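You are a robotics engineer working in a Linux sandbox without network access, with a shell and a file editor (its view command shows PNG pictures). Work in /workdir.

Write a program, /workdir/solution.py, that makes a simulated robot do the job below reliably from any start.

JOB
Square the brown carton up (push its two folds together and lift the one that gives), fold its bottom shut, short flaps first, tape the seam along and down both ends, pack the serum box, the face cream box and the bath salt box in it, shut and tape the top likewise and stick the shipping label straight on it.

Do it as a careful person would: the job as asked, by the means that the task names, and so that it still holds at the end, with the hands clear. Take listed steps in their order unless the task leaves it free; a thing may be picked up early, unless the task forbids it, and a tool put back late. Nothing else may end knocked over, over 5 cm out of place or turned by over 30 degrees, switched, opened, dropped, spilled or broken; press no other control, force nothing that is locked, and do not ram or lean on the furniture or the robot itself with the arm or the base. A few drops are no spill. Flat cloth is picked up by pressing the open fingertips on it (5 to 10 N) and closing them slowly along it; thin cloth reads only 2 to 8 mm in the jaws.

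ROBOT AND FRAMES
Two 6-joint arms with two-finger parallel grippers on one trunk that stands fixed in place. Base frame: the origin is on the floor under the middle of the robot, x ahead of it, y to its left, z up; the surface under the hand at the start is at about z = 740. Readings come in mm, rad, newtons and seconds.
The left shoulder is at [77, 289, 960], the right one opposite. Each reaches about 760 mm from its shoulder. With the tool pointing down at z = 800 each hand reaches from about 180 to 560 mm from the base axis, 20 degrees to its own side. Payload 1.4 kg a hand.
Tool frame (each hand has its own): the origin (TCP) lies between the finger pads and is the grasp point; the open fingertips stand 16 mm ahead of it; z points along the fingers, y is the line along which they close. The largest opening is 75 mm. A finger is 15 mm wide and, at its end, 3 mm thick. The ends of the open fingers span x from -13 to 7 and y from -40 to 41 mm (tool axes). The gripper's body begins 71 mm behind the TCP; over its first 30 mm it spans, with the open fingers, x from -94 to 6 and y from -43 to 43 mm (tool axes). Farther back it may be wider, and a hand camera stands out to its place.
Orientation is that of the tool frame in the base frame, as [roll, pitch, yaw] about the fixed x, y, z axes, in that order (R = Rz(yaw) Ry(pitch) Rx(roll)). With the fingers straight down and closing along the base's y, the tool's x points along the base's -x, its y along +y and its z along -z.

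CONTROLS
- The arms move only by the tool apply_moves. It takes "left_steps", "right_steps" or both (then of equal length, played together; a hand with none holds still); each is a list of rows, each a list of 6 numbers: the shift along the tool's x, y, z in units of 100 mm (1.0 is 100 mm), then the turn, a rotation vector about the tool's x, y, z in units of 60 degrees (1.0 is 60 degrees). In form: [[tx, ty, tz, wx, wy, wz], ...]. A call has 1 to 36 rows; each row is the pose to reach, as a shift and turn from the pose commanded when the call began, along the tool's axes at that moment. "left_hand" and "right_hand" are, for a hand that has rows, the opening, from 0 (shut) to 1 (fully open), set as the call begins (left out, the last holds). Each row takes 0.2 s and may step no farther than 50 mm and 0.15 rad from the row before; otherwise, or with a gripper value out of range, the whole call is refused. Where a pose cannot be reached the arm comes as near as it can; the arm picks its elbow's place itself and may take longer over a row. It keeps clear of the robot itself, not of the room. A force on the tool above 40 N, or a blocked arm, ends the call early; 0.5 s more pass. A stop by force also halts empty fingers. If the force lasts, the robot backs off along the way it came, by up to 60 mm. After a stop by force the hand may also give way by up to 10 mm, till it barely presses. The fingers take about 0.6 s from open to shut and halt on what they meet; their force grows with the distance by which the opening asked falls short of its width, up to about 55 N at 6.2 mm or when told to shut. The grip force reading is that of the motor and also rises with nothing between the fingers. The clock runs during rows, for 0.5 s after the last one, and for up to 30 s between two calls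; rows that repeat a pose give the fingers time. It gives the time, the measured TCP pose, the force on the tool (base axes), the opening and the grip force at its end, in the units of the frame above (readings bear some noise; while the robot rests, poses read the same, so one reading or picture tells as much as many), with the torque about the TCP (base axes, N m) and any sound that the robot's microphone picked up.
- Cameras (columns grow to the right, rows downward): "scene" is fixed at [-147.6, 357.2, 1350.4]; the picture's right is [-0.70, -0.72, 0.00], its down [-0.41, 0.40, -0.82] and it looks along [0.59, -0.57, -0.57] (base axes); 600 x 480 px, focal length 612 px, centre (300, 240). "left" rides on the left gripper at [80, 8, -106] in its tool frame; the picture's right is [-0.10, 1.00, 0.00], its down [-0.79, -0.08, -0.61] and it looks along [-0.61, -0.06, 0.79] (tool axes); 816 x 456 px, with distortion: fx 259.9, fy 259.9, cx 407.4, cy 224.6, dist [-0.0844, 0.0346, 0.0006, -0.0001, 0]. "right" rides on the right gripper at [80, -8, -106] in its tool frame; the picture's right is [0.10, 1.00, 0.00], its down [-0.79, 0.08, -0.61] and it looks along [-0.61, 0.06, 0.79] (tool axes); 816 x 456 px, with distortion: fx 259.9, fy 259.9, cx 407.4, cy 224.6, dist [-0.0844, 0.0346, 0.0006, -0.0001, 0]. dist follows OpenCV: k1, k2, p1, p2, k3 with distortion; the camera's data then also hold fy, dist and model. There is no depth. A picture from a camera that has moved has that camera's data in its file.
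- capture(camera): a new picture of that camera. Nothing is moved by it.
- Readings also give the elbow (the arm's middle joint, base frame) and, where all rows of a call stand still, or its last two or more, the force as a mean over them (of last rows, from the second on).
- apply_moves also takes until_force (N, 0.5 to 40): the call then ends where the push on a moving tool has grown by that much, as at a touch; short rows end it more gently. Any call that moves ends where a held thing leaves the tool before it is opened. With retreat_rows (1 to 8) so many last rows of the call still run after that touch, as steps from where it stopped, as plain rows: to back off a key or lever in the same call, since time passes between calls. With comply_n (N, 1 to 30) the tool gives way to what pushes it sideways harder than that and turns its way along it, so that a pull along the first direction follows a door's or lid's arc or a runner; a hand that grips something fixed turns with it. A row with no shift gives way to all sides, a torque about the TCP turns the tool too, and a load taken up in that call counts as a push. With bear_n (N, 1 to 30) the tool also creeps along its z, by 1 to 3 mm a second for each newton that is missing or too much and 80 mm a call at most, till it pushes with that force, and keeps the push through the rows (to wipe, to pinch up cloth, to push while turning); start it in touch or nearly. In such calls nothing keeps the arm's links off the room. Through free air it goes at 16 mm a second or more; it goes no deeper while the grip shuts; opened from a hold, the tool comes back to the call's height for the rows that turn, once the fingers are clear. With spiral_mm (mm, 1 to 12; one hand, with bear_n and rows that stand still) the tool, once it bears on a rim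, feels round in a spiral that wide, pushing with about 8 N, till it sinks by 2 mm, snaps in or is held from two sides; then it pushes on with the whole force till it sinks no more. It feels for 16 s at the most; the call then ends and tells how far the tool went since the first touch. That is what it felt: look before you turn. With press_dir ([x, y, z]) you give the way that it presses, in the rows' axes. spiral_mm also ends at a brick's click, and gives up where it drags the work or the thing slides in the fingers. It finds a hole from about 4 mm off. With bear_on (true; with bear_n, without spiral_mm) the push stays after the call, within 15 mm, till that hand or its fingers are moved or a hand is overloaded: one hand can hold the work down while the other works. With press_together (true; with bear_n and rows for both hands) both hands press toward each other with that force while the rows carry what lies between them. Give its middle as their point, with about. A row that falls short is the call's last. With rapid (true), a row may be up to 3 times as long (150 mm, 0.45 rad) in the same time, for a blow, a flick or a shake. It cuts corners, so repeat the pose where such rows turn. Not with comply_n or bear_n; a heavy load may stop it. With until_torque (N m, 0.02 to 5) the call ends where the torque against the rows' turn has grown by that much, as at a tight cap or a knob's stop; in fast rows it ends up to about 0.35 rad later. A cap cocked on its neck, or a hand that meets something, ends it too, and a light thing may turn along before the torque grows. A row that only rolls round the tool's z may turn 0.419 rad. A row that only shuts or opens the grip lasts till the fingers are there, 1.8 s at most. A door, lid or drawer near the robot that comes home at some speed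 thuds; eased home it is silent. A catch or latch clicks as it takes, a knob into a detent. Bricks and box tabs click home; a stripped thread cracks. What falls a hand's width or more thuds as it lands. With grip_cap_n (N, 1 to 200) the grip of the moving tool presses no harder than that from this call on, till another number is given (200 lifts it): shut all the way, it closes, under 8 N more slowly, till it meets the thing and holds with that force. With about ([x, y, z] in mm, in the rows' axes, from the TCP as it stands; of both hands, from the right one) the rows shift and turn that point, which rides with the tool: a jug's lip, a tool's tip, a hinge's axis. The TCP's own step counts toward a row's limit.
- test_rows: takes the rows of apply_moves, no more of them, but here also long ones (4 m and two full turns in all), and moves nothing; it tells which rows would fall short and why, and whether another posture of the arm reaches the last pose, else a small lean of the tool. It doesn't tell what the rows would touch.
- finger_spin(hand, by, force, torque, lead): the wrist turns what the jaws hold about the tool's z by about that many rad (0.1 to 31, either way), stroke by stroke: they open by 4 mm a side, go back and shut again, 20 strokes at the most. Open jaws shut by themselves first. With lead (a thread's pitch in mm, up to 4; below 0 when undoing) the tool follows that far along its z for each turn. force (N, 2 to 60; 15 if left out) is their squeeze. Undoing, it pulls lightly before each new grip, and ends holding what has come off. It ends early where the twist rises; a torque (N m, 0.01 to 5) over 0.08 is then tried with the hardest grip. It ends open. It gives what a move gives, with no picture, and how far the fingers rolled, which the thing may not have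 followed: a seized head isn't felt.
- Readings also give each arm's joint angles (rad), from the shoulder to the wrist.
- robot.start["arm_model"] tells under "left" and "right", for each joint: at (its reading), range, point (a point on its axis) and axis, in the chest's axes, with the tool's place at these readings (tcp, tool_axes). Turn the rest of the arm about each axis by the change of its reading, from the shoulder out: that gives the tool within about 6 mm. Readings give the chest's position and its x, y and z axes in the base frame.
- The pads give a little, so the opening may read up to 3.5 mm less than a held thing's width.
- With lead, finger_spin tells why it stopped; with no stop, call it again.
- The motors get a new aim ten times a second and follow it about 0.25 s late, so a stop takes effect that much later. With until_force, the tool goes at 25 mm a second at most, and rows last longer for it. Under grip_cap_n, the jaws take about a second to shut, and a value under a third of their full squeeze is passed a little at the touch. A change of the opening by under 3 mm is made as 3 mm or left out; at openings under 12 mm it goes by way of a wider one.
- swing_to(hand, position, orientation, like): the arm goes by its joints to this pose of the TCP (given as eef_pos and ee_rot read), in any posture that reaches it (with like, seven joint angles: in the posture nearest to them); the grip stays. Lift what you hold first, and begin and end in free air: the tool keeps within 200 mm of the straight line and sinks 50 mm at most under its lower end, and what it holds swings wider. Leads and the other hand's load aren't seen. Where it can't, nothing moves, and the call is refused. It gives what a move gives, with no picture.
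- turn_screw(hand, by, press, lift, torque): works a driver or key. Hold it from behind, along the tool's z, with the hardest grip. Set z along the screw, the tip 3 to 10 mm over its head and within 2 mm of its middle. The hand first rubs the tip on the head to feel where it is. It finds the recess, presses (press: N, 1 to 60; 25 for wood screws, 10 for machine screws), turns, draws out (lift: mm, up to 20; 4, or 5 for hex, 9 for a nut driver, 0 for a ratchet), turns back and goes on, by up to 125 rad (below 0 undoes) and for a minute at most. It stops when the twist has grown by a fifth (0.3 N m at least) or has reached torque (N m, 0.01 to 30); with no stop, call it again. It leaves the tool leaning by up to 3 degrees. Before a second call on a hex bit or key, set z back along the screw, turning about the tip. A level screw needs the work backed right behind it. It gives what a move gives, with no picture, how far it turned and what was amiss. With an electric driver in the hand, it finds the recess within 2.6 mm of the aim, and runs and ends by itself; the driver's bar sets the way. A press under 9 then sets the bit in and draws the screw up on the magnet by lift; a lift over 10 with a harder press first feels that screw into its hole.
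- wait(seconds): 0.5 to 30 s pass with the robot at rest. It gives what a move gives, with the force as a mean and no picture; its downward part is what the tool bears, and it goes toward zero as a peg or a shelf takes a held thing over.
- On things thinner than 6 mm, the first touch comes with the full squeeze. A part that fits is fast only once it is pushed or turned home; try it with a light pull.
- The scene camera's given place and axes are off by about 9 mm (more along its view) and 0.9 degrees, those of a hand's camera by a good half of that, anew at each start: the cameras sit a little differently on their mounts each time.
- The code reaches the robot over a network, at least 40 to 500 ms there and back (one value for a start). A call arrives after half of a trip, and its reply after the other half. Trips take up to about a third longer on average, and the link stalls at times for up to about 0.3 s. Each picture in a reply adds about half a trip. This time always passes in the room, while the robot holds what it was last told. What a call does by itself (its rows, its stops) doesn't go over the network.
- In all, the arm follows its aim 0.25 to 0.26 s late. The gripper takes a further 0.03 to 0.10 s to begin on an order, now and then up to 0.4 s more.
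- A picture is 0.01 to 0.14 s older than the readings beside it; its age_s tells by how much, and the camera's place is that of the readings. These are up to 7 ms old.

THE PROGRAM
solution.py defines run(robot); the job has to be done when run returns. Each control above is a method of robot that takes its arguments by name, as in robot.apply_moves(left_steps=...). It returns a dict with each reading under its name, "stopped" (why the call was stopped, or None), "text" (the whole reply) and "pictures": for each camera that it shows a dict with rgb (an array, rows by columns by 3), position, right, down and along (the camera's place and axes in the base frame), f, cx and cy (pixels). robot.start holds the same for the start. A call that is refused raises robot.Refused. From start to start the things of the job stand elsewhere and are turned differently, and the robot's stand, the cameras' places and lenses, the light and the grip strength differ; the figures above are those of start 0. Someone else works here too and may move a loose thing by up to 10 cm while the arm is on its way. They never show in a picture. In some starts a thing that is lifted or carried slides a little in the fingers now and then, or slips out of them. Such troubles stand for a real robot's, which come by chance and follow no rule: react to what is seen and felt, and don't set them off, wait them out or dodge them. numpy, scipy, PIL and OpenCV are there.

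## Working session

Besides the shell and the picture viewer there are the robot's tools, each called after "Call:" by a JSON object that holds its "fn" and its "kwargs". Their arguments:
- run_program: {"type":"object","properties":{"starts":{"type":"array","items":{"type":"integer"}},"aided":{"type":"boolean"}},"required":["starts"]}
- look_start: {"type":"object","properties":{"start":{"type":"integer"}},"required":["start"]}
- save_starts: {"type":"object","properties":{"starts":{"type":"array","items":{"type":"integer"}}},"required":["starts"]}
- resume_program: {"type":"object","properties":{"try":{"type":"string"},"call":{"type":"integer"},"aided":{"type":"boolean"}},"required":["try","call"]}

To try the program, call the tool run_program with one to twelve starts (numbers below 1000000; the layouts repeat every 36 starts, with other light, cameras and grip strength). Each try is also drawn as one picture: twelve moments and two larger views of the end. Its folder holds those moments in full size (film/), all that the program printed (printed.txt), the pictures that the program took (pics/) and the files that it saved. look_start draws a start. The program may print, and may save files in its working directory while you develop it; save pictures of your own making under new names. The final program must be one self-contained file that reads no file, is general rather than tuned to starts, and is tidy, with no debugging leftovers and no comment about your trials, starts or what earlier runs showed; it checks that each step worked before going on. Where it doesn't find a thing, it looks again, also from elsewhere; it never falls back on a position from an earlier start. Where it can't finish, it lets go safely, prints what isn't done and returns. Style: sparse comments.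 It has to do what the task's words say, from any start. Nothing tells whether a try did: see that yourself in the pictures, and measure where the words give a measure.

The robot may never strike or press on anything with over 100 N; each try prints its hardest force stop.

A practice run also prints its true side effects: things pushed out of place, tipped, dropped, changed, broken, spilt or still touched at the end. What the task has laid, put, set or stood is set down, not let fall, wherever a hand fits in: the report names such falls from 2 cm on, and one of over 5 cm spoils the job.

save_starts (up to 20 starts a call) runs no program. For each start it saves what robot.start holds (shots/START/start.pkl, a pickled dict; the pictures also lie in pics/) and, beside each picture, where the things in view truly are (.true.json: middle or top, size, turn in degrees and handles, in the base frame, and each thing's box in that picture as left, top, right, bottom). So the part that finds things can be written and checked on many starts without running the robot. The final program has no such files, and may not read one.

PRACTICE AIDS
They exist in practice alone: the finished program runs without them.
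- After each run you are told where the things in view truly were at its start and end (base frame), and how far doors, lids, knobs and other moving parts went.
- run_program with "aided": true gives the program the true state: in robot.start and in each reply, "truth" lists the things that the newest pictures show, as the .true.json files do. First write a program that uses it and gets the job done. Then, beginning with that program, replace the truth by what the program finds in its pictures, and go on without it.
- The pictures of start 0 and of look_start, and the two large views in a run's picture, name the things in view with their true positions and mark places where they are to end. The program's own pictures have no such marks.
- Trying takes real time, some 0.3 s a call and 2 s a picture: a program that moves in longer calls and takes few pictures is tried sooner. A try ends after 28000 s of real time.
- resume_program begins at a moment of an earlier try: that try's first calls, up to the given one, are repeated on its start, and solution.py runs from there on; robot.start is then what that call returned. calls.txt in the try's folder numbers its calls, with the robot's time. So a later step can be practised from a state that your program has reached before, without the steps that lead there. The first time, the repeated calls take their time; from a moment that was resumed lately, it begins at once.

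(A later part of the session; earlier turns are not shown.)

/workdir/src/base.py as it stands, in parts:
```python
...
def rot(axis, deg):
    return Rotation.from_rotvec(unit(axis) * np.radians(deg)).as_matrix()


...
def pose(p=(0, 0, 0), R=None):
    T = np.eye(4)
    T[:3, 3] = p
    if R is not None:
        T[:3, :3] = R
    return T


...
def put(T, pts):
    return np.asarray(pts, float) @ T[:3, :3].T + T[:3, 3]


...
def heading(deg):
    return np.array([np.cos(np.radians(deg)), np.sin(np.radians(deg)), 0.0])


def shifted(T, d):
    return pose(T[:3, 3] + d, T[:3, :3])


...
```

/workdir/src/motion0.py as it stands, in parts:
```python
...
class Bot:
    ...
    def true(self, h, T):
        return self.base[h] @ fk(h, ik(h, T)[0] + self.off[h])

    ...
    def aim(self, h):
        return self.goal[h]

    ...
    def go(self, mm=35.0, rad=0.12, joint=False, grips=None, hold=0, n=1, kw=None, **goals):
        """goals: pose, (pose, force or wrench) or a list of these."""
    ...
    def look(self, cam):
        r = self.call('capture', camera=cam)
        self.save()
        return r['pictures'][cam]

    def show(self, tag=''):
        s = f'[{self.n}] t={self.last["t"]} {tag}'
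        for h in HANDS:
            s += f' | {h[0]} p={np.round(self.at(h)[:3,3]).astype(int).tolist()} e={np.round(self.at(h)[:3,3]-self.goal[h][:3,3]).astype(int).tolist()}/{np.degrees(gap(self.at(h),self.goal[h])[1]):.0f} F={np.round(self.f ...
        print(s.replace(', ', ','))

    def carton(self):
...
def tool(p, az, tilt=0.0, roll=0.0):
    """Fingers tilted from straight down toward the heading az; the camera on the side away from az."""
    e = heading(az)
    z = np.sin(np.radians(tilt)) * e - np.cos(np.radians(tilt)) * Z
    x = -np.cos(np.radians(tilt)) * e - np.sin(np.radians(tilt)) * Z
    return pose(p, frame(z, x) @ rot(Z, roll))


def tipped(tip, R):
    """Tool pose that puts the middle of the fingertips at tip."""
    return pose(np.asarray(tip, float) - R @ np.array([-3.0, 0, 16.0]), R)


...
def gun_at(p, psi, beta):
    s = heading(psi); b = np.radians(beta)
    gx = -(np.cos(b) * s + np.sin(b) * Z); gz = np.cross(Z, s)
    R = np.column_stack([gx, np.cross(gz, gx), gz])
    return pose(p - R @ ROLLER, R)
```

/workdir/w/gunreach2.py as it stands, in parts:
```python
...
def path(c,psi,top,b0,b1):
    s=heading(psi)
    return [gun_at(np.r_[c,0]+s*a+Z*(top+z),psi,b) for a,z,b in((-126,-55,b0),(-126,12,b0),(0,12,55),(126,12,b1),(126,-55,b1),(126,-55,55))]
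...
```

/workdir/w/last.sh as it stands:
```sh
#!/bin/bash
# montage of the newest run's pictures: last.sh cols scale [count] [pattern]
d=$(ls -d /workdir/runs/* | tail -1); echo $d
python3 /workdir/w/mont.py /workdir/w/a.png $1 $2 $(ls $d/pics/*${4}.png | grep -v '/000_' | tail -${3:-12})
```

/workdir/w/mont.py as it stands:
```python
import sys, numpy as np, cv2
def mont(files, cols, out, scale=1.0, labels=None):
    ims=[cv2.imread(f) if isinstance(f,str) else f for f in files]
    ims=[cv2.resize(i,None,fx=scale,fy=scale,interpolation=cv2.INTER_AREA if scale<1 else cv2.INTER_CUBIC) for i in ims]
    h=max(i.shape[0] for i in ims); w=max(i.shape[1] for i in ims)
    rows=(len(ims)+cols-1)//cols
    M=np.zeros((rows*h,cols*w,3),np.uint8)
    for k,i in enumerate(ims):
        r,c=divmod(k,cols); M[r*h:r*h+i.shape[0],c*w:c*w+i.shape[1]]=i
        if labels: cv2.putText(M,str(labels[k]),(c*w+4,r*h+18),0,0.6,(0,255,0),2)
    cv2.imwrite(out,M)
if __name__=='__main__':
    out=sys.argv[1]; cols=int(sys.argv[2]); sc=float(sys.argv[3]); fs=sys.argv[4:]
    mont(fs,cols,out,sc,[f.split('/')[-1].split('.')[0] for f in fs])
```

View /workdir/w/b.png

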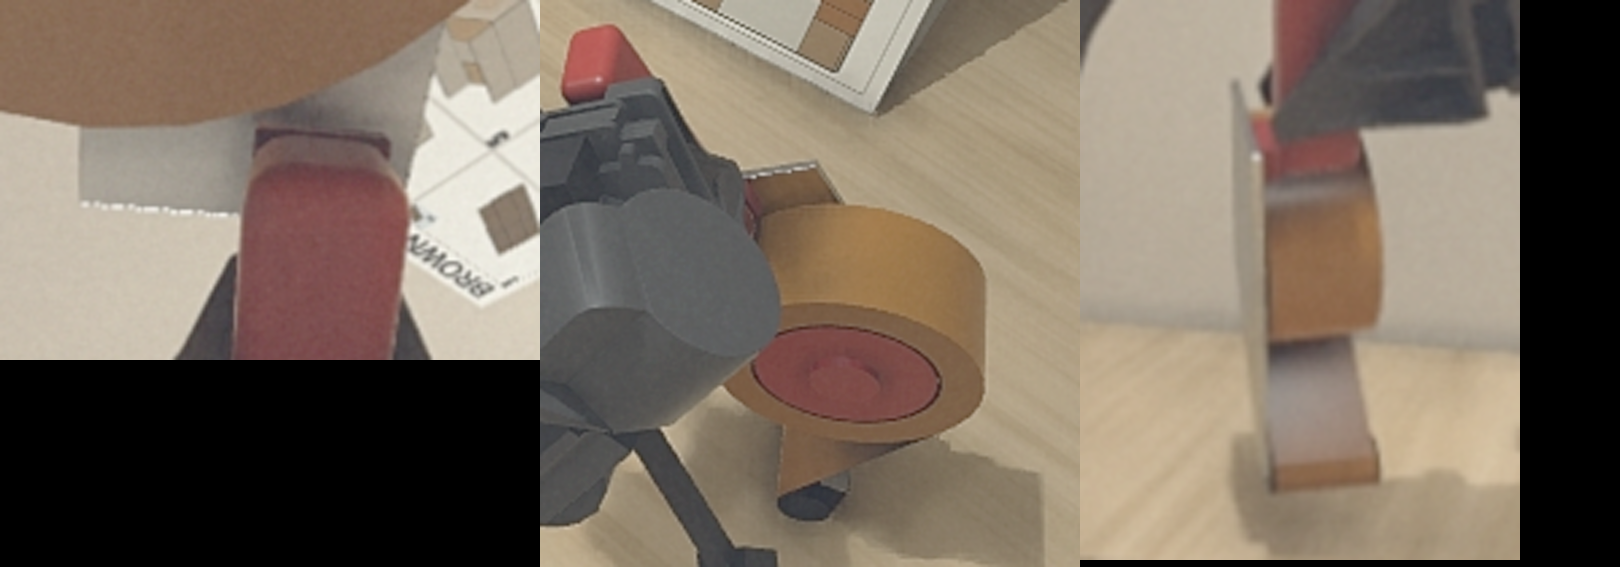

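View /workdir/w/c.png

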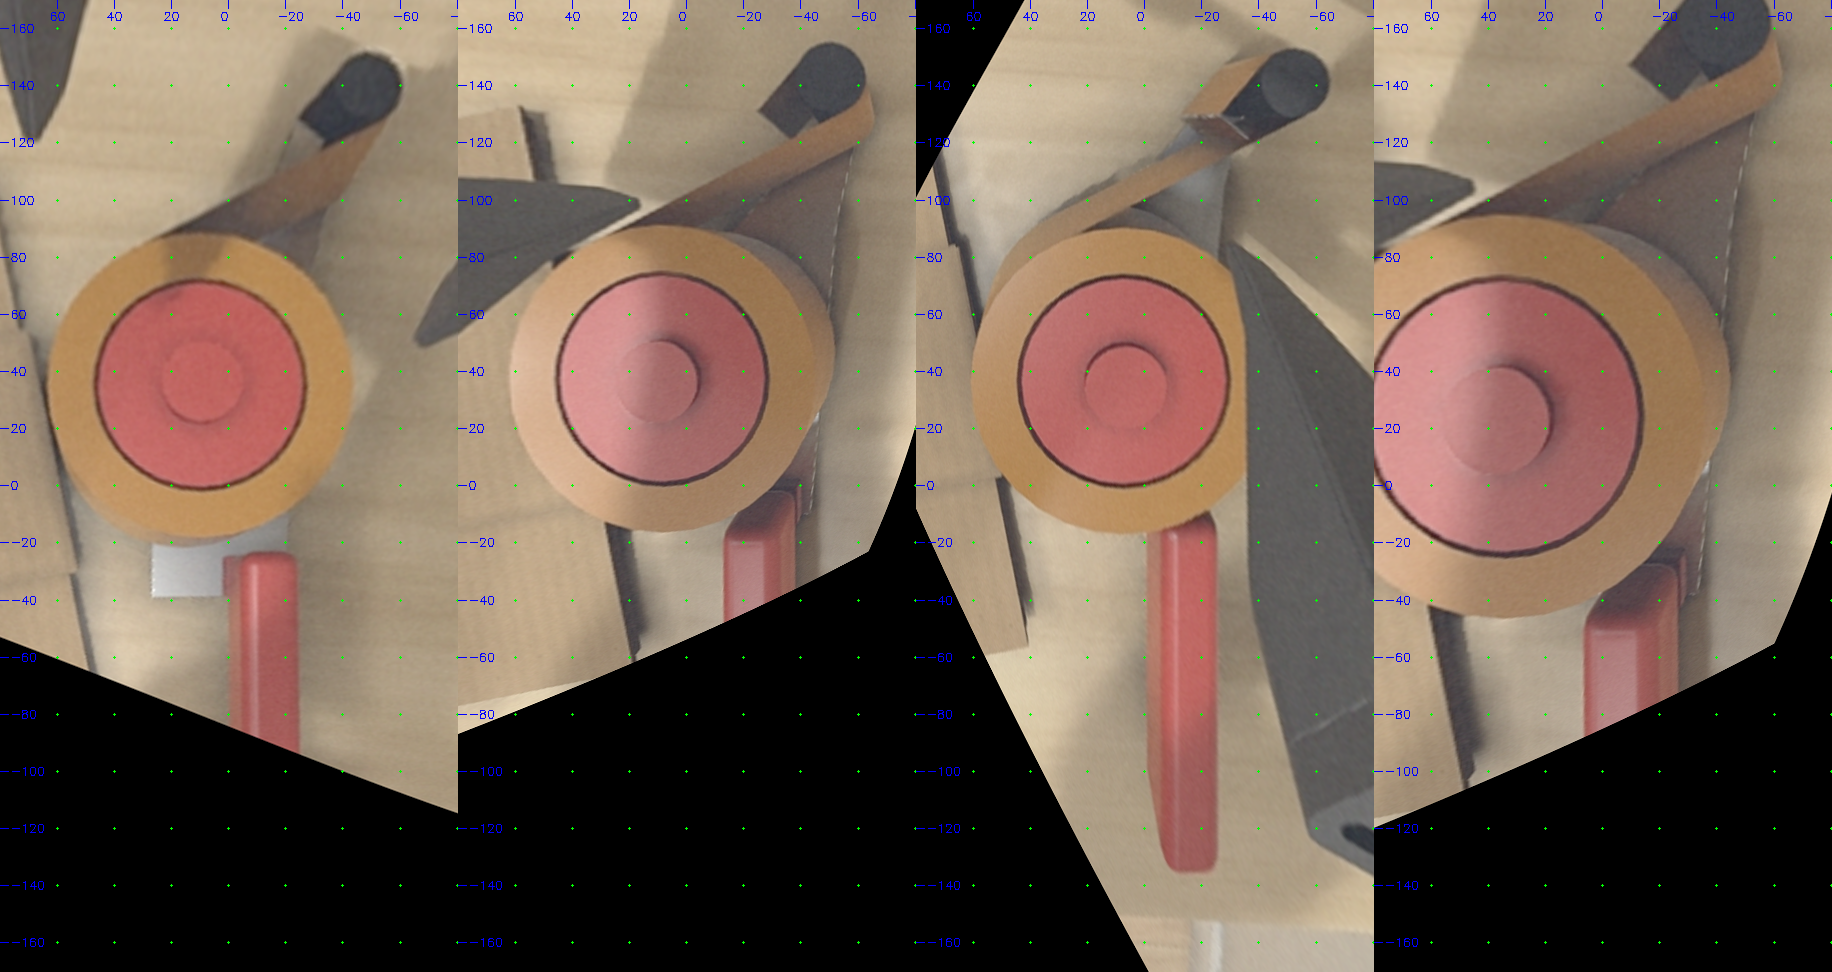

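```bash
cd /workdir; cat > solution.py <<'E'
import sys; sys.path.insert(0,'/workdir/src')
from motion0 import *
def run(robot):
    b=Bot(robot,'/workdir/runs/017_start19/state70.pkl')
    g1=tool([-55,-17,22],0,15,180)
    p=np.array([500,-560,752.]); s=heading(120)
    def at(d,beta,f=-3*Z,z=0):
        T=gun_at(p+s*d+z*Z,120,beta)@g1
        return T,np.r_[f,np.cross(p+s*d-T[:3,3],f)/1000]
    b.go(right=at(30,55),mm=10,hold=1); b.show('30')
    b.go(right=at(110,55),mm=15,hold=1); b.show('110')
    b.look('scene'); b.look('left'); b.carton()
    b.go(right=[at(110,x) for x in (65,80,95,110)],mm=25,hold=1); b.show('b110')
    b.look('scene'); b.carton()
    for x in(125,140):
        b.go(right=[at(110,x)],mm=25,hold=1); b.show(x)
        b.look('scene'); b.carton()
    b.go(right=[at(130,130,0*Z,30)],mm=25,hold=1); b.show('up')
    b.look('scene'); b.carton()
E
```

```text
(no output)
```

Call:
{"fn": "resume_program", "kwargs": {"try": "017_start19", "call": 70, "aided": true}}

```text
start 19: the program ran to its end; ended at 147 s after 12 calls; force stops 0; side effects: tape gun is still touched; picture: runs/018_start19/film.png
truly, at the start (base frame, mm): brown carton middle [385.0, -148.0, 742.0], turned -75.0 degrees; serum box middle [257.0, 189.0, 759.0], turned 96.0 degrees; brown carton inside top [342.0, -159.0, 818.0], turned -75.0 degrees; face cream box middle [382.0, 232.0, 760.0], turned -85.0 degrees; bath salt box middle [360.0, 64.0, 756.0], turned 33.0 degrees; shipping label middle [539.0, 130.0, 815.0], turned -88.0 degrees; brown carton left bottom flap middle [294.0, -136.0, 748.0], turned to 0.0 degrees (shut 90.0, open 0.0); brown carton front bottom flap middle [299.0, -171.0, 742.0], turned to 0.0 degrees (shut 90.0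, open 0.0); brown carton left wall middle [375.0, -114.0, 748.0], turned to 2.0 degrees (shut 90.0, open 0.0); brown carton left top flap middle [457.0, -91.0, 748.0], turned to 0.0 degrees (shut 90.0, open 0.0); brown carton back bottom flap middle [339.0, -316.0, 751.0], turned to 0.0 degrees (shut 90.0, open 0.0); brown carton front top flap middle [470.0, -124.0, 742.0], turned to 0.0 degrees (shut 90.0, open 0.0); brown carton back wall middle [424.0, -292.0, 751.0], turned to 178.0 degrees (shut 90.0, open 0.0); brown carton right bottom flap middle [352.0, -348.0, 744.0], turned to -0.0 degrees (shut 90.0, open 0.0); brown carton back top flap middle [510.0, -269.0, 751.0], turned to 0.0 degrees (shut 90.0, open 0.0); red tape gun middle [435.0, -466.0, 769.0], turned 4.0 degrees
truly, at the end (base frame, mm): brown carton middle [406.0, -133.0, 742.0], turned -76.0 degrees; serum box middle [257.0, 189.0, 759.0], turned 96.0 degrees; face cream box middle [382.0, 232.0, 760.0], turned -85.0 degrees; bath salt box middle [360.0, 64.0, 756.0], turned 33.0 degrees; shipping label middle [539.0, 130.0, 815.0], turned -88.0 degrees; red tape gun middle [501.0, -560.0, 846.0], turned 121.0 degrees; brown carton back wall middle [405.0, -128.0, 895.0], turned to 88.1 degrees (shut 90.0, open 0.0); brown carton back bottom flap middle [320.0, -149.0, 886.0], turned to 14.9 degrees (shut 90.0, open 0.0); brown carton back top flap middle [491.0, -106.0, 896.0], turned to -0.5 degrees (shut 90.0, open 0.0); brown carton right wall middle [433.0, -239.0, 819.0], turned to 91.9 degrees (shut 90.0, open 0.0); brown carton right bottom flap middle [351.0, -260.0, 819.0], turned to -0.0 degrees (shut 90.0, open 0.0); brown carton right top flap middle [515.0, -218.0, 819.0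], turned to -0.0 degrees (shut 90.0, open 0.0); brown carton left bottom flap middle [295.0, -43.0, 819.0], turned to -0.0 degrees (shut 90.0, open 0.0); brown carton front bottom flap middle [320.0, -155.0, 743.0], turned to 1.2 degrees (shut 90.0, open 0.0); carton leaflet middle [768.0, -244.0, 873.0], turned -82.0 degrees; label feeder middle [565.0, 131.0, 777.0], turned -88.0 degrees
truly, parts that move: brown carton left bottom flap turns from 90 (shut) to 0 (open) degrees: 0 at the start, 0 to 0 on the way, -0 at the end; brown carton front bottom flap turns from 90 (shut) to 0 (open) degrees: 0 at the start, 0 to 1.2 on the way, 1.2 at the end; brown carton left wall turns from 90 (shut) to 0 (open) degrees: 2 at the start, 2 to 91.9 on the way, 91.9 at the end; brown carton left top flap turns from 90 (shut) to 0 (open) degrees: 0 at the start, 0 to 1.3 on the way, 1.3 at the end; brown carton back bottom flap turns from 90 (shut) to 0 (open) degrees: 0 at the start, 0 to 14.9 on the way, 14.9 at the end; brown carton front top flap turns from 90 (shut) to 0 (open) degrees: 0 at the start, 0 to 0 on the way, 0 at the end; brown carton back wall turns from 90 (shut) to 0 (open) degrees: 178 at the start, 88.1 to 178 on the way, 88.1 at the end; brown carton right bottom flap turns from 90 (shut) to 0 (open) degrees: -0 at the start, -0 to -0 on the way, -0 at the end
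[71] t=133.3 30 | l p=[400,-192,994] e=[0,-2,4]/1 F=[-3,5,-2] W=[0,0,-1] o=0.0 | r p=[449,-461,931] e=[1,-4,-1]/1 F=[2,-2,-1] W=[-2,1,-4] o=21.7
[72] t=135.6 110 | l p=[400,-192,995] e=[0,-2,5]/1 F=[-2,4,-2] W=[0,-1,-1] o=0.0 | r p=[407,-388,932] e=[-1,-1,0]/1 F=[2,-2,1] W=[1,1,-4] o=21.7
     carton [406.0, -133.0, 742.0] yaw -76.0 tilt 0 bbf=15 btf=-0 bw=88 fbf=1 lbf=-0 rbf=-0 rtf=-0 rw=92 gun [426.0, -431.0, 897.0] yaw -61.0 tilt 90 
[75] t=139.8 b110 | l p=[399,-193,995] e=[-1,-3,5]/1 F=[-3,4,-1] W=[0,-1,-1] o=0.0 | r p=[499,-546,922] e=[-1,0,-3]/1 F=[-2,7,-1] W=[2,-1,-2] o=21.7
     carton [406.0, -133.0, 742.0] yaw -76.0 tilt 0 bbf=15 btf=-0 bw=88 fbf=1 lbf=-0 rbf=-0 rtf=-0 rw=92 gun [494.0, -546.0, 867.0] yaw 122.0 tilt 89 
[77] t=142.0 125 | l p=[399,-193,994] e=[-1,-3,4]/1 F=[-4,5,-2] W=[0,0,-1] o=0.0 | r p=[520,-585,892] e=[-1,-2,-2]/1 F=[-3,10,0] W=[4,-2,-3] o=21.7
     carton [406.0, -133.0, 742.0] yaw -76.0 tilt 0 bbf=15 btf=-0 bw=88 fbf=1 lbf=-0 rbf=-0 rtf=-0 rw=92 gun [508.0, -571.0, 839.0] yaw 121.0 tilt 89 
   ! out of reach right 2 -0.518 [-0.86  1.53  0.22  1.48  0.2  -0.88]
[79] t=144.1 140 | l p=[399,-193,994] e=[-1,-3,4]/1 F=[-2,4,-2] W=[0,0,-1] o=0.0 | r p=[515,-586,876] e=[-22,24,23]/9 F=[-1,1,5] W=[0,2,-6] o=21.7
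     carton [406.0, -133.0, 742.0] yaw -76.0 tilt 0 bbf=15 btf=-0 bw=88 fbf=1 lbf=-0 rbf=-0 rtf=-0 rw=92 gun [500.0, -565.0, 828.0] yaw 117.0 tilt 93 
   ! out of reach right 0 -0.3 [-0.86  1.49  0.22  1.44  0.21 -0.85]
[81] t=146.4 up | l p=[399,-193,994] e=[-1,-3,4]/1 F=[-2,4,-2] W=[0,0,-1] o=0.0 | r p=[519,-576,902] e=[2,-1,-9]/1 F=[4,-10,-4] W=[-2,0,1] o=21.7
     carton [406.0, -133.0, 742.0] yaw -76.0 tilt 0 bbf=15 btf=-0 bw=88 fbf=1 lbf=-0 rbf=-0 rtf=-0 rw=92 gun [501.0, -560.0, 846.0] yaw 121.0 tilt 89
```

```bash
cd /workdir; w/last.sh 3 1.0 6
```

```text
/workdir/runs/018_start19
```

View /workdir/w/a.png

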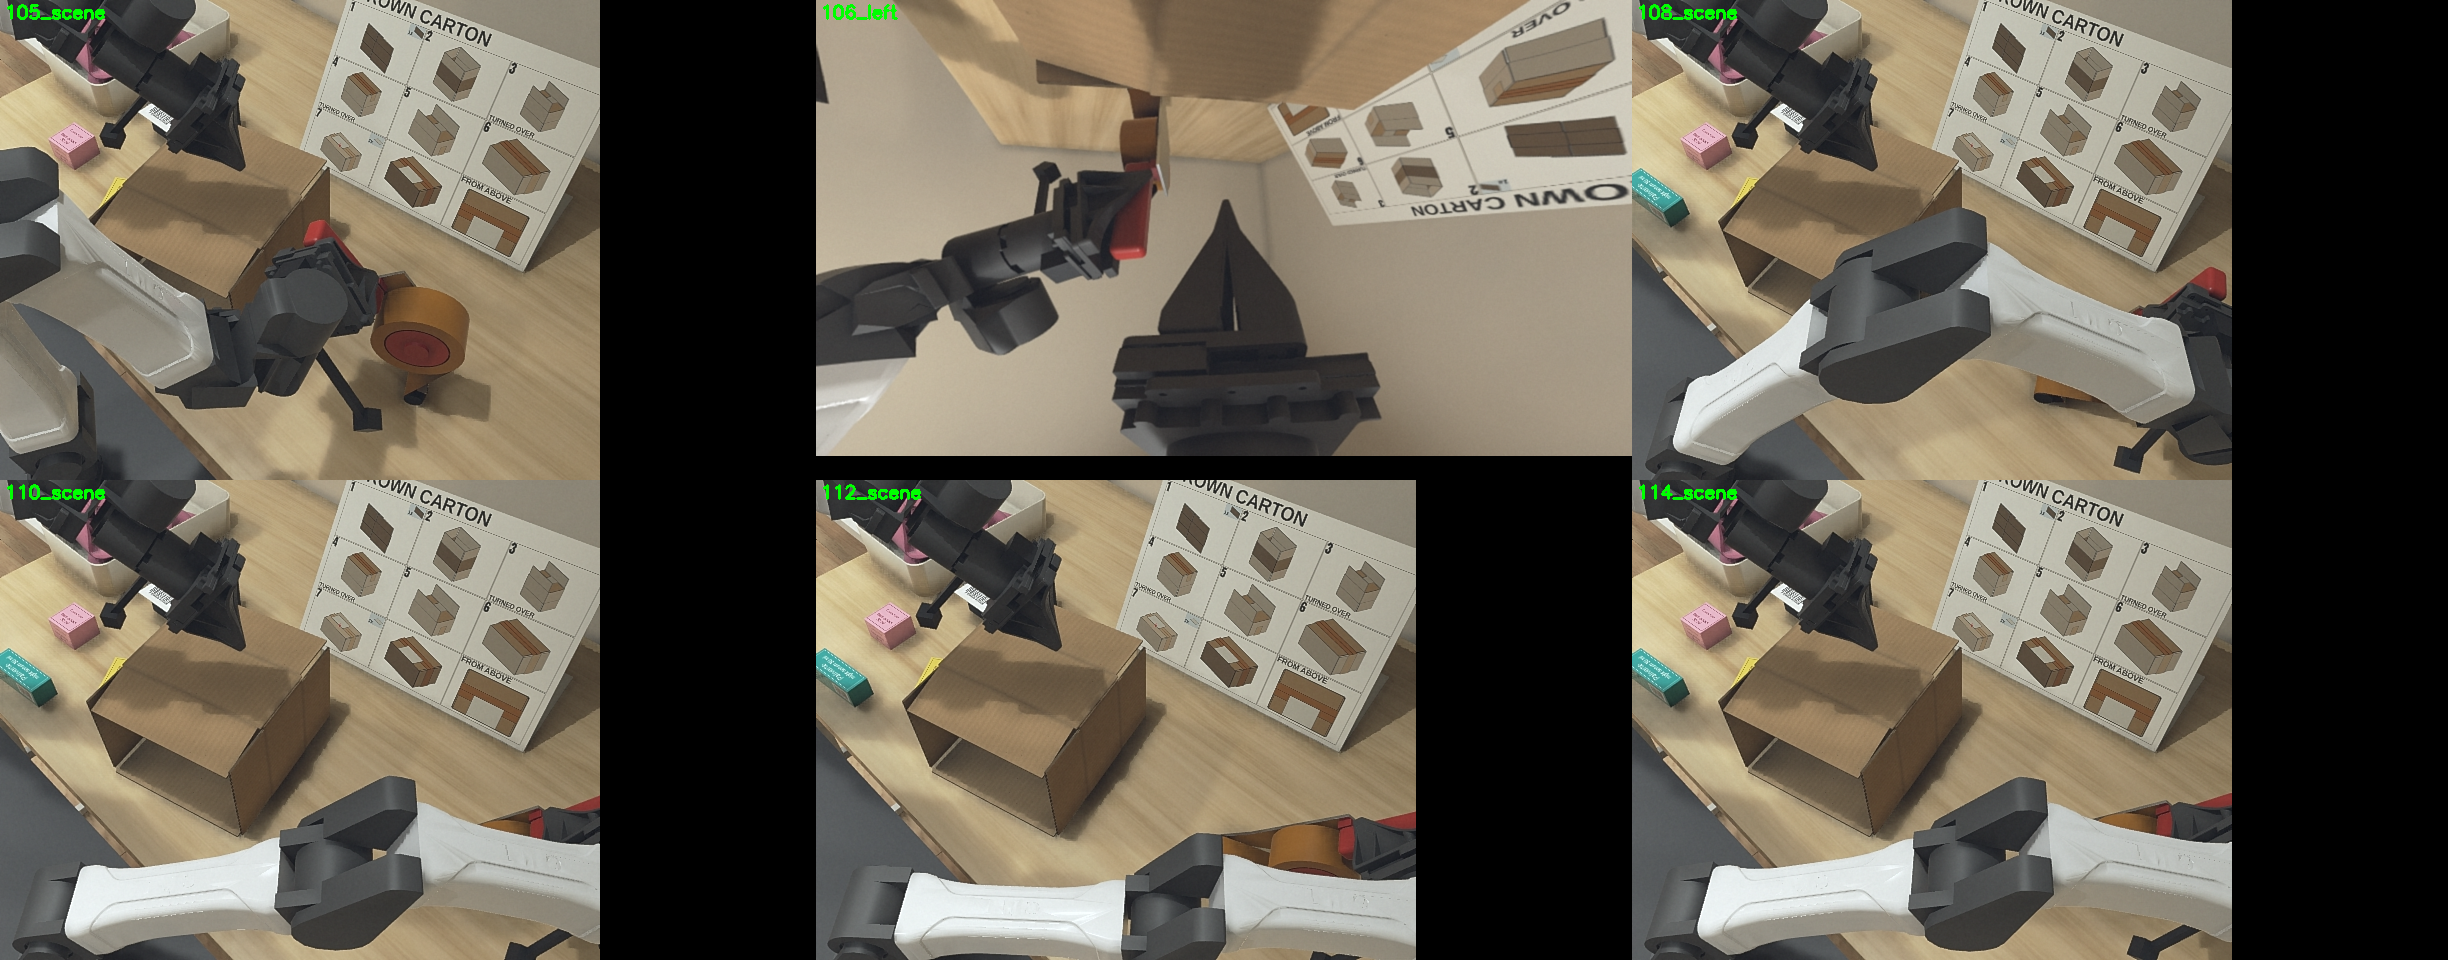

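```bash
cd /workdir; cat > solution.py <<'E'
import sys; sys.path.insert(0,'/workdir/src')
from motion0 import *
def run(robot):
    b=Bot(robot,'/workdir/runs/017_start19/state70.pkl')
    g1=tool([-55,-17,22],0,15,180); b.carry['right']=(3.5,b.carry['right'][1])
    F=pose([406,-133,740],rot(Z,-76)); u=F[:3,0]; v=F[:3,1]
    p=put(F,[90,0,157+12]); s=-u
    def at(d,beta,f=-3*Z,z=0):
        T=gun_at(p+s*d+z*Z,104,beta)@g1
        return T,np.r_[f,np.cross(p+s*d-T[:3,3],f)/1000]
    RL=tool([0,0,0],-76,40)[:3,:3]; L=lambda z:tipped(put(F,[-95,10,157+z]),RL)
    b.go(right=shifted(b.aim('right'),200*Z),left=L(30),grips={'left':.8})
    b.go(right=at(0,60,0*Z,30),left=[L(0),(L(0),-6*Z)],hold=2); b.show('over')
    b.go(right=[at(0,60,0*Z),at(0,60)],mm=15,hold=1); b.show('down')
    b.go(right=at(30,60),mm=10,hold=1); b.show('30')
    b.go(right=at(90,60),mm=15,hold=1); b.show('90')
    b.look('scene'); b.carton()
    b.go(right=at(90,60,0*Z,40),mm=15,hold=1); b.show('up')
    b.look('scene'); b.look('left'); b.carton()
E
```

```text
(no output)
```

Call:
{"fn": "resume_program", "kwargs": {"try": "017_start19", "call": 70, "aided": true}}

```text
start 19: the program ran to its end; ended at 146 s after 9 calls; force stops 0; side effects: carton back is still touched; tape gun is still touched; picture: runs/019_start19/film.png
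truly, at the start (base frame, mm): brown carton middle [385.0, -148.0, 742.0], turned -75.0 degrees; serum box middle [257.0, 189.0, 759.0], turned 96.0 degrees; brown carton inside top [342.0, -159.0, 818.0], turned -75.0 degrees; face cream box middle [382.0, 232.0, 760.0], turned -85.0 degrees; bath salt box middle [360.0, 64.0, 756.0], turned 33.0 degrees; shipping label middle [539.0, 130.0, 815.0], turned -88.0 degrees; brown carton left bottom flap middle [294.0, -136.0, 748.0], turned to 0.0 degrees (shut 90.0, open 0.0); brown carton front bottom flap middle [299.0, -171.0, 742.0], turned to 0.0 degrees (shut 90.0, open 0.0); brown carton left wall middle [375.0, -114.0, 748.0], turned to 2.0 degrees (shut 90.0, open 0.0); brown carton left top flap middle [457.0, -91.0, 748.0], turned to 0.0 degrees (shut 90.0, open 0.0); brown carton back bottom flap middle [339.0, -316.0, 751.0], turned to 0.0 degrees (shut 90.0, open 0.0); brown carton front top flap middle [470.0, -124.0, 742.0], turned to 0.0 degrees (shut 90.0, open 0.0); brown carton back wall middle [424.0, -292.0, 751.0], turned to 178.0 degrees (shut 90.0, open 0.0); brown carton right bottom flap middle [352.0, -348.0, 744.0], turned to -0.0 degrees (shut 90.0, open 0.0); brown carton back top flap middle [510.0, -269.0, 751.0], turned to 0.0 degrees (shut 90.0, open 0.0); red tape gun middle [435.0, -466.0, 769.0], turned 4.0 degrees
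truly, at the end (base frame, mm): brown carton middle [406.0, -133.0, 742.0], turned -76.0 degrees; serum box middle [257.0, 189.0, 759.0], turned 96.0 degrees; face cream box middle [382.0, 232.0, 760.0], turned -85.0 degrees; bath salt box middle [360.0, 64.0, 756.0], turned 33.0 degrees; red tape gun middle [400.0, -105.0, 1089.0], turned -78.0 degrees; brown carton left wall middle [379.0, -26.0, 819.0], turned to 88.3 degrees (shut 90.0, open 0.0); brown carton back wall middle [407.0, -137.0, 895.0], turned to 91.7 degrees (shut 90.0, open 0.0); brown carton left top flap middle [461.0, -6.0, 819.0], turned to 1.3 degrees (shut 90.0, open 0.0); brown carton left bottom flap middle [296.0, -47.0, 819.0], turned to -0.0 degrees (shut 90.0, open 0.0); brown carton back top flap middle [493.0, -115.0, 896.0], turned to -0.5 degrees (shut 90.0, open 0.0); brown carton back bottom flap middle [322.0, -158.0, 886.0], turned to 14.9 degrees (shut 90.0, open 0.0); brown carton front bottom flap middle [320.0, -155.0, 743.0], turned to 1.2 degrees (shut 90.0, open 0.0); brown carton right wall middle [434.0, -243.0, 819.0], turned to 88.3 degrees (shut 90.0, open 0.0); brown carton right top flap middle [516.0, -222.0, 818.0], turned to -0.0 degrees (shut 90.0, open 0.0); brown carton right bottom flap middle [352.0, -264.0, 818.0], turned to -0.0 degrees (shut 90.0, open 0.0); label feeder middle [565.0, 131.0, 777.0], turned -88.0 degrees
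truly, parts that move: brown carton left bottom flap turns from 90 (shut) to 0 (open) degrees: 0 at the start, 0 to 0 on the way, -0 at the end; brown carton front bottom flap turns from 90 (shut) to 0 (open) degrees: 0 at the start, 0 to 1.2 on the way, 1.2 at the end; brown carton left wall turns from 90 (shut) to 0 (open) degrees: 2 at the start, 2 to 91.9 on the way, 88.3 at the end; brown carton left top flap turns from 90 (shut) to 0 (open) degrees: 0 at the start, 0 to 1.3 on the way, 1.3 at the end; brown carton back bottom flap turns from 90 (shut) to 0 (open) degrees: 0 at the start, 0 to 14.9 on the way, 14.9 at the end; brown carton front top flap turns from 90 (shut) to 0 (open) degrees: 0 at the start, 0 to 0.7 on the way, 0.7 at the end; brown carton back wall turns from 90 (shut) to 0 (open) degrees: 178 at the start, 88.1 to 178 on the way, 91.7 at the end; brown carton right bottom flap turns from 90 (shut) to 0 (open) degrees: -0 at the start, -0 to -0 on the way, -0 at the end
[72] t=137.2 over | l p=[387,-30,911] e=[-2,-4,4]/2 F=[-2,1,8] W=[0,1,-7] o=59.8 | r p=[417,-151,1116] e=[-1,1,-10]/1 F=[-2,-3,-7] W=[-1,-1,1] o=21.7
[73] t=138.9 down | l p=[387,-30,911] e=[-2,-4,4]/2 F=[-2,0,9] W=[0,1,-7] o=59.8 | r p=[418,-149,1095] e=[0,2,-1]/1 F=[-1,-2,1] W=[0,0,-2] o=21.7
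[74] t=140.5 30 | l p=[387,-30,911] e=[-2,-4,4]/2 F=[-2,0,9] W=[0,1,-7] o=59.8 | r p=[412,-125,1095] e=[1,-3,-1]/1 F=[-2,-4,-3] W=[-2,1,-3] o=21.7
[75] t=142.6 90 | l p=[387,-30,911] e=[-2,-4,4]/2 F=[-1,0,9] W=[0,1,-7] o=59.8 | r p=[398,-68,1095] e=[2,-4,-1]/1 F=[1,0,0] W=[-1,1,-2] o=21.7
     carton [406.0, -133.0, 742.0] yaw -76.0 tilt 0 bbf=15 btf=-0 bw=92 fbf=1 ftf=1 lbf=-0 lw=88 rbf=-0 rtf=-0 rw=88 gun [400.0, -109.0, 1056.0] yaw -77.0 tilt 90 
[77] t=144.7 up | l p=[387,-31,911] e=[-2,-4,4]/2 F=[-2,1,9] W=[0,1,-7] o=59.8 | r p=[399,-65,1128] e=[3,-1,-8]/1 F=[0,-1,-8] W=[-4,0,1] o=21.7
     carton [406.0, -133.0, 742.0] yaw -76.0 tilt 0 bbf=15 btf=-0 bw=92 fbf=1 ftf=1 lbf=-0 ltf=1 lw=88 rbf=-0 rtf=-0 rw=88 gun [400.0, -105.0, 1089.0] yaw -78.0 tilt 89
```

```bash
cd /workdir; w/last.sh 2 1.0 3
```

```text
/workdir/runs/019_start19
```

View /workdir/w/a.png

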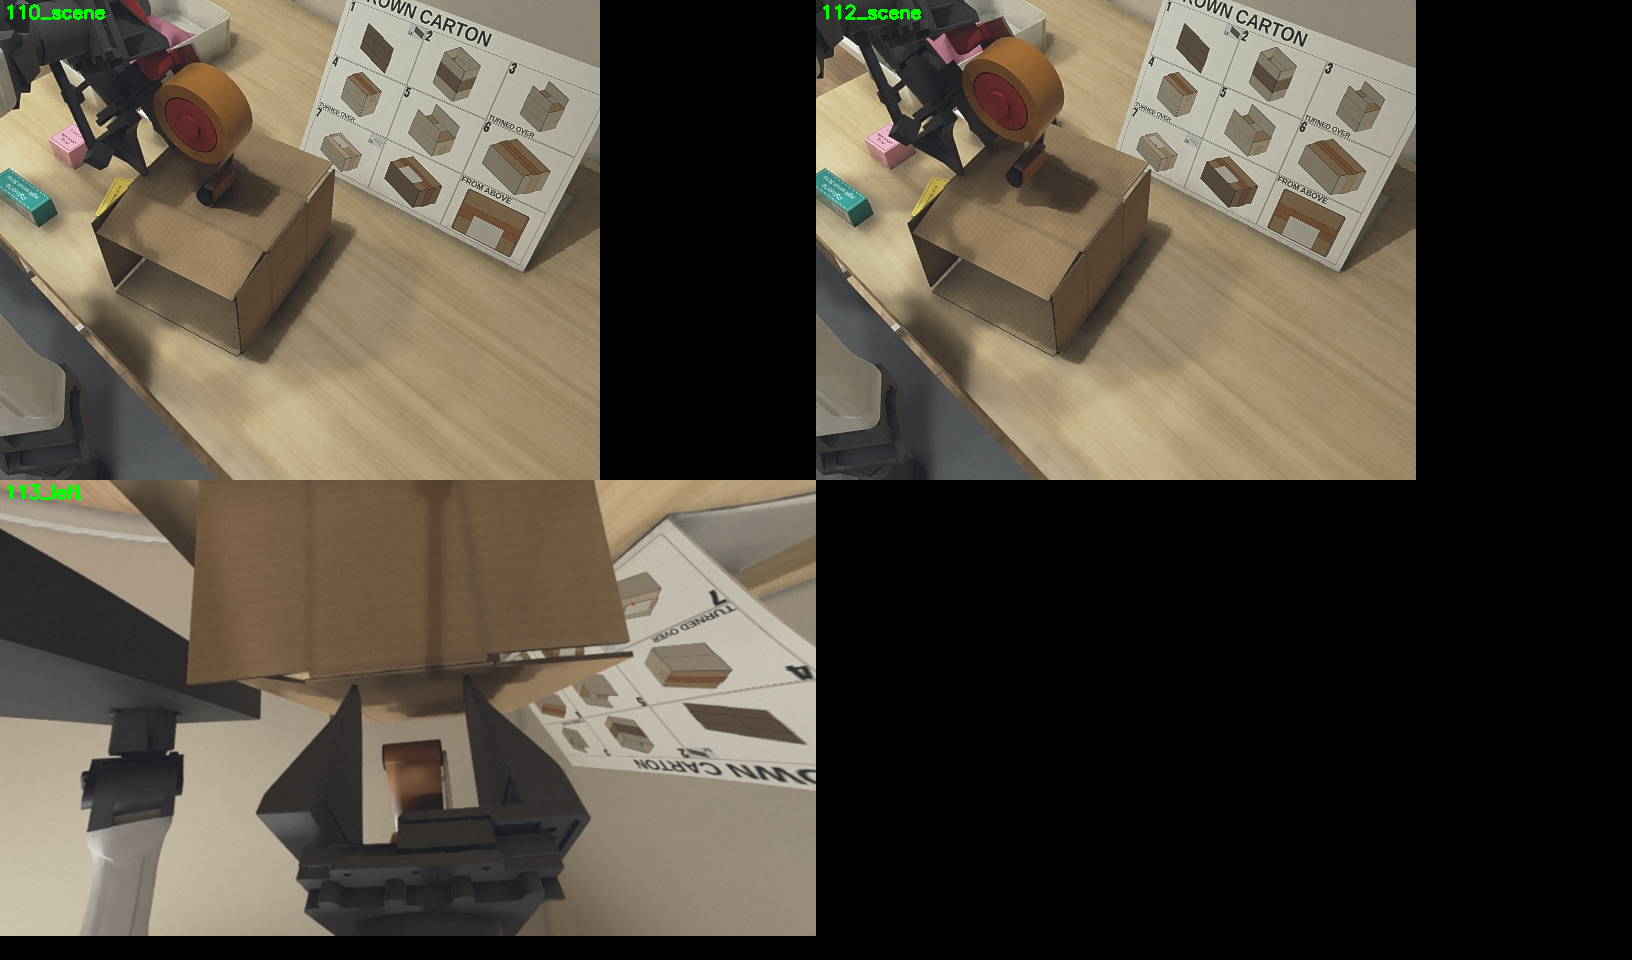

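```bash
cd /workdir; cat > solution.py <<'E'
import sys; sys.path.insert(0,'/workdir/src')
from motion0 import *
def run(robot):
    b=Bot(robot,'/workdir/runs/019_start19/state77.pkl')
    g1=tool([-55,-17,22],0,15,180); b.carry['right']=(5,b.carry['right'][1])
    F=pose([406,-133,740],rot(Z,-76)); u=F[:3,0]; v=F[:3,1]
    p=put(F,[90,0,157+12]); s=-u
    def at(d,beta,f=-3*Z,z=0):
        T=gun_at(p+s*d+z*Z,104,beta)@g1
        return T,np.r_[f,np.cross(p+s*d-T[:3,3],f)/1000]
    b.go(right=at(0,90,0*Z,30),hold=2); b.show('over')
    b.go(right=[at(0,90,0*Z),at(0,90,-9*Z)],mm=15,hold=3); b.show('down')
    b.go(right=at(50,90,-9*Z),mm=10,hold=1); b.show('50')
    b.look('scene'); b.carton()
    b.go(right=[at(50,x,-6*Z) for x in(100,110,120,130)],mm=25,hold=3); b.show('130')
    b.look('left'); b.carton()
    b.go(right=[at(50,x,-6*Z) for x in(120,110,100,90)]+[at(100,90,-6*Z)],mm=25,hold=1); b.show('100')
    b.look('scene'); b.carton()
E
```

```text
(no output)
```

Call:
{"fn": "resume_program", "kwargs": {"try": "019_start19", "call": 77, "aided": true}}

```text
start 19: the program ran to its end; ended at 159 s after 8 calls; force stops 0; side effects: carton back is still touched; tape gun is still touched; picture: runs/020_start19/film.png
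truly, at the start (base frame, mm): brown carton middle [385.0, -148.0, 742.0], turned -75.0 degrees; serum box middle [257.0, 189.0, 759.0], turned 96.0 degrees; brown carton inside top [342.0, -159.0, 818.0], turned -75.0 degrees; face cream box middle [382.0, 232.0, 760.0], turned -85.0 degrees; bath salt box middle [360.0, 64.0, 756.0], turned 33.0 degrees; shipping label middle [539.0, 130.0, 815.0], turned -88.0 degrees; brown carton left bottom flap middle [294.0, -136.0, 748.0], turned to 0.0 degrees (shut 90.0, open 0.0); brown carton front bottom flap middle [299.0, -171.0, 742.0], turned to 0.0 degrees (shut 90.0, open 0.0); brown carton left wall middle [375.0, -114.0, 748.0], turned to 2.0 degrees (shut 90.0, open 0.0); brown carton left top flap middle [457.0, -91.0, 748.0], turned to 0.0 degrees (shut 90.0, open 0.0); brown carton back bottom flap middle [339.0, -316.0, 751.0], turned to 0.0 degrees (shut 90.0, open 0.0); brown carton front top flap middle [470.0, -124.0, 742.0], turned to 0.0 degrees (shut 90.0, open 0.0); brown carton back wall middle [424.0, -292.0, 751.0], turned to 178.0 degrees (shut 90.0, open 0.0); brown carton right bottom flap middle [352.0, -348.0, 744.0], turned to -0.0 degrees (shut 90.0, open 0.0); brown carton back top flap middle [510.0, -269.0, 751.0], turned to 0.0 degrees (shut 90.0, open 0.0); red tape gun middle [435.0, -466.0, 769.0], turned 4.0 degrees
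truly, at the end (base frame, mm): brown carton middle [406.0, -133.0, 742.0], turned -76.0 degrees; serum box middle [257.0, 189.0, 759.0], turned 96.0 degrees; face cream box middle [382.0, 232.0, 760.0], turned -85.0 degrees; bath salt box middle [360.0, 64.0, 756.0], turned 33.0 degrees; shipping label middle [539.0, 130.0, 815.0], turned -88.0 degrees; red tape gun middle [414.0, -178.0, 1052.0], turned -93.0 degrees; brown carton left wall middle [379.0, -27.0, 819.0], turned to 88.0 degrees (shut 90.0, open 0.0); brown carton back wall middle [407.0, -137.0, 895.0], turned to 92.0 degrees (shut 90.0, open 0.0); brown carton left top flap middle [462.0, -7.0, 819.0], turned to 1.3 degrees (shut 90.0, open 0.0); brown carton left bottom flap middle [297.0, -47.0, 819.0], turned to -0.0 degrees (shut 90.0, open 0.0); brown carton back top flap middle [493.0, -116.0, 896.0], turned to -0.5 degrees (shut 90.0, open 0.0); brown carton back bottom flap middle [322.0, -159.0, 886.0], turned to 14.9 degrees (shut 90.0, open 0.0); brown carton front bottom flap middle [320.0, -154.0, 743.0], turned to 1.2 degrees (shut 90.0, open 0.0); brown carton right wall middle [434.0, -243.0, 819.0], turned to 88.0 degrees (shut 90.0, open 0.0); brown carton right top flap middle [516.0, -223.0, 818.0], turned to -0.0 degrees (shut 90.0, open 0.0); brown carton right bottom flap middle [352.0, -264.0, 818.0], turned to -0.0 degrees (shut 90.0, open 0.0)
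truly, parts that move: brown carton left bottom flap turns from 90 (shut) to 0 (open) degrees: 0 at the start, 0 to 0 on the way, -0 at the end; brown carton front bottom flap turns from 90 (shut) to 0 (open) degrees: 0 at the start, 0 to 1.2 on the way, 1.2 at the end; brown carton left wall turns from 90 (shut) to 0 (open) degrees: 2 at the start, 2 to 91.9 on the way, 88 at the end; brown carton left top flap turns from 90 (shut) to 0 (open) degrees: 0 at the start, 0 to 1.3 on the way, 1.3 at the end; brown carton back bottom flap turns from 90 (shut) to 0 (open) degrees: 0 at the start, 0 to 14.9 on the way, 14.9 at the end; brown carton front top flap turns from 90 (shut) to 0 (open) degrees: 0 at the start, 0 to 0.7 on the way, 0.7 at the end; brown carton back wall turns from 90 (shut) to 0 (open) degrees: 178 at the start, 88.1 to 178 on the way, 92 at the end; brown carton right bottom flap turns from 90 (shut) to 0 (open) degrees: -0 at the start, -0 to -0 on the way, -0 at the end
[78] t=147.2 over | l p=[387,-31,911] e=[-2,-4,4]/2 F=[-2,1,8] W=[0,1,-7] o=59.8 | r p=[446,-252,1139] e=[4,0,3]/2 F=[-2,1,-6] W=[-3,0,0] o=21.7
[79] t=149.4 down | l p=[387,-31,911] e=[-2,-4,4]/2 F=[-2,0,8] W=[0,1,-7] o=59.8 | r p=[444,-252,1102] e=[1,0,-3]/0 F=[0,-1,3] W=[-2,-1,-8] o=21.7
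[80] t=151.5 50 | l p=[388,-31,911] e=[-2,-4,4]/2 F=[-2,1,8] W=[0,1,-7] o=59.8 | r p=[432,-209,1104] e=[1,-6,-2]/2 F=[2,-2,6] W=[-1,1,-9] o=21.7
     carton [406.0, -133.0, 742.0] yaw -76.0 tilt 0 bbf=15 btf=-0 bw=92 fbf=1 ftf=1 lbf=-0 lw=88 rbf=-0 rtf=-0 rw=88 gun [428.0, -229.0, 1052.0] yaw -77.0 tilt 90 
[82] t=155.1 130 | l p=[388,-31,911] e=[-2,-5,4]/2 F=[-2,1,9] W=[0,2,-7] o=59.8 | r p=[460,-321,1040] e=[1,-3,2]/2 F=[0,0,4] W=[3,0,-5] o=21.7
     carton [406.0, -133.0, 742.0] yaw -76.0 tilt 0 bbf=15 btf=-0 bw=92 fbf=1 ftf=1 lbf=-0 ltf=1 lw=88 rbf=-0 rtf=-0 rw=88 gun [450.0, -300.0, 988.0] yaw 103.0 tilt 90 
[84] t=158.8 100 | l p=[388,-31,911] e=[-2,-5,3]/2 F=[-1,0,8] W=[0,2,-6] o=59.8 | r p=[418,-159,1104] e=[0,-4,-1]/2 F=[-1,-3,0] W=[1,1,-6] o=21.7
     carton [406.0, -133.0, 742.0] yaw -76.0 tilt 0 bbf=15 btf=-0 bw=92 fbf=1 ftf=1 lbf=-0 ltf=1 lw=88 rtf=-0 rw=88 gun [414.0, -178.0, 1052.0] yaw -93.0 tilt 90
```

```bash
cd /workdir; w/last.sh 2 1.0 3
```

```text
/workdir/runs/020_start19
```

View /workdir/w/a.png

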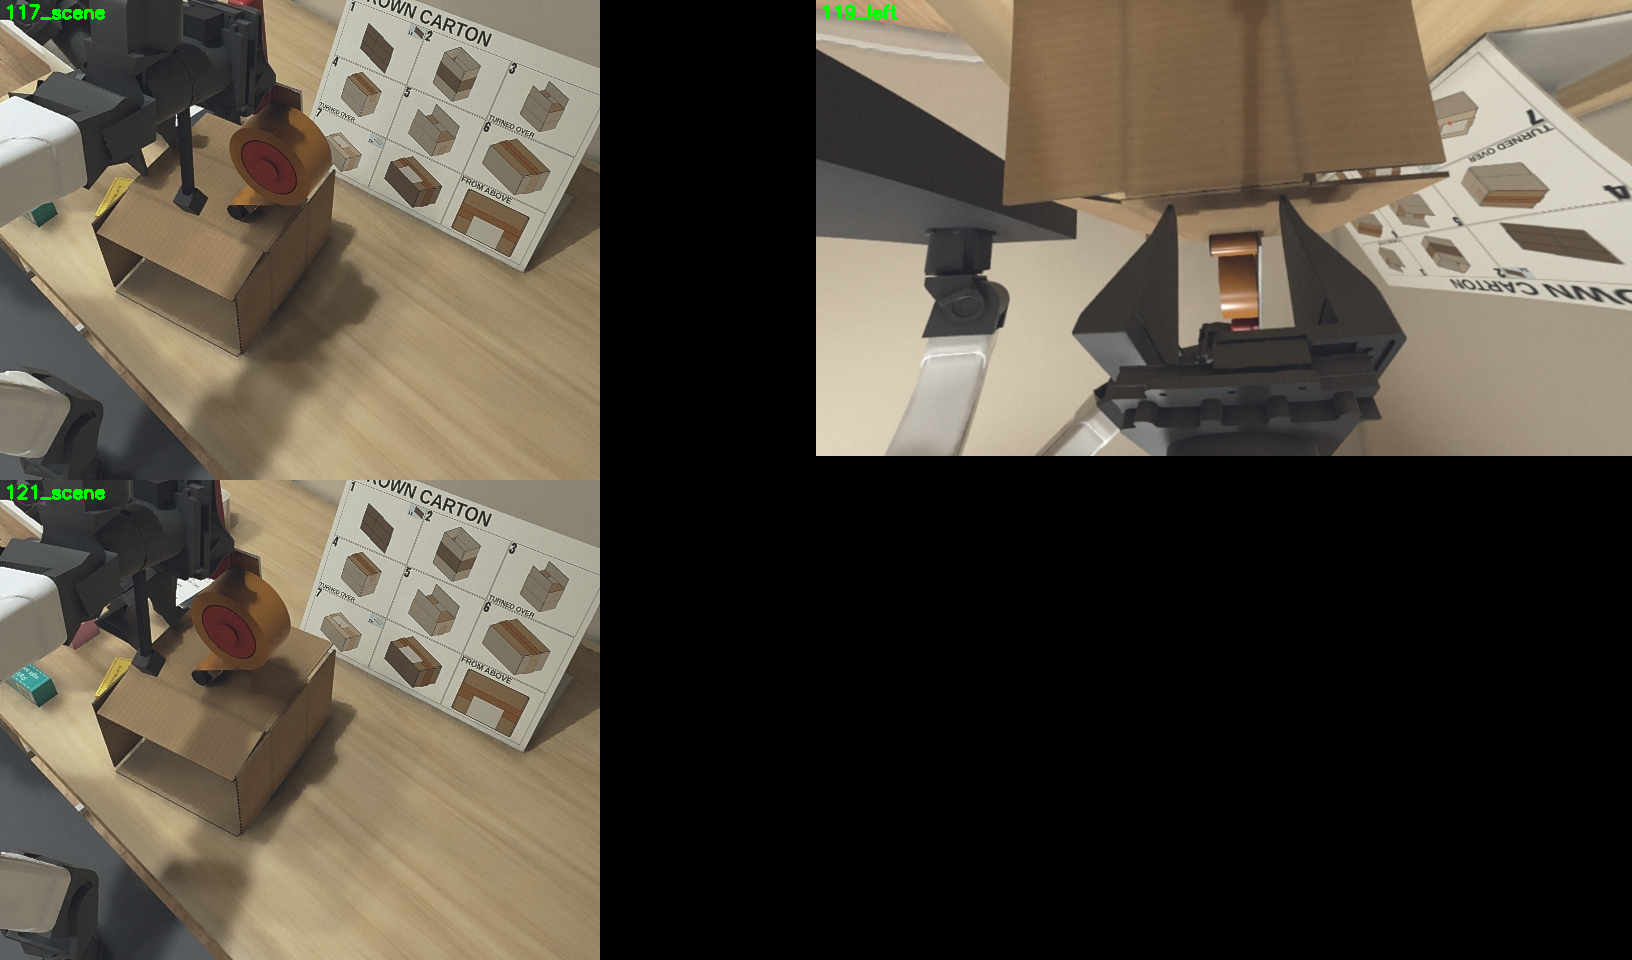

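```bash
cd /workdir
python3 - <<'E'
import json,glob,numpy as np
for s in range(36):
    T={}
    for f in glob.glob(f'shots/{s}/pics/*.true.json'):
        for t in json.load(open(f))['things']: T[t['name']]=t
    c=T['brown carton']; u=np.array([np.cos(np.radians(c['yaw'])),np.sin(np.radians(c['yaw']))]); m=np.array(c['centre'][:2])+75*u
    f=lambda n:('%d,%d,%d'%(*T[n]['centre'][:2],T[n]['yaw']) if n in T else '-')
    print(s,'%d,%d,%d'%(*m,c['yaw']),'salt',f('bath salt box'),'cream',f('face cream box'),'serum',f('serum box'),'lab',f('shipping label'),'gun',f('red tape gun'),'leaf',f('carton leaflet'))
E
```

```text
Traceback (most recent call last):
  File "<stdin>", line 6, in <module>
KeyError: 'brown carton'
```

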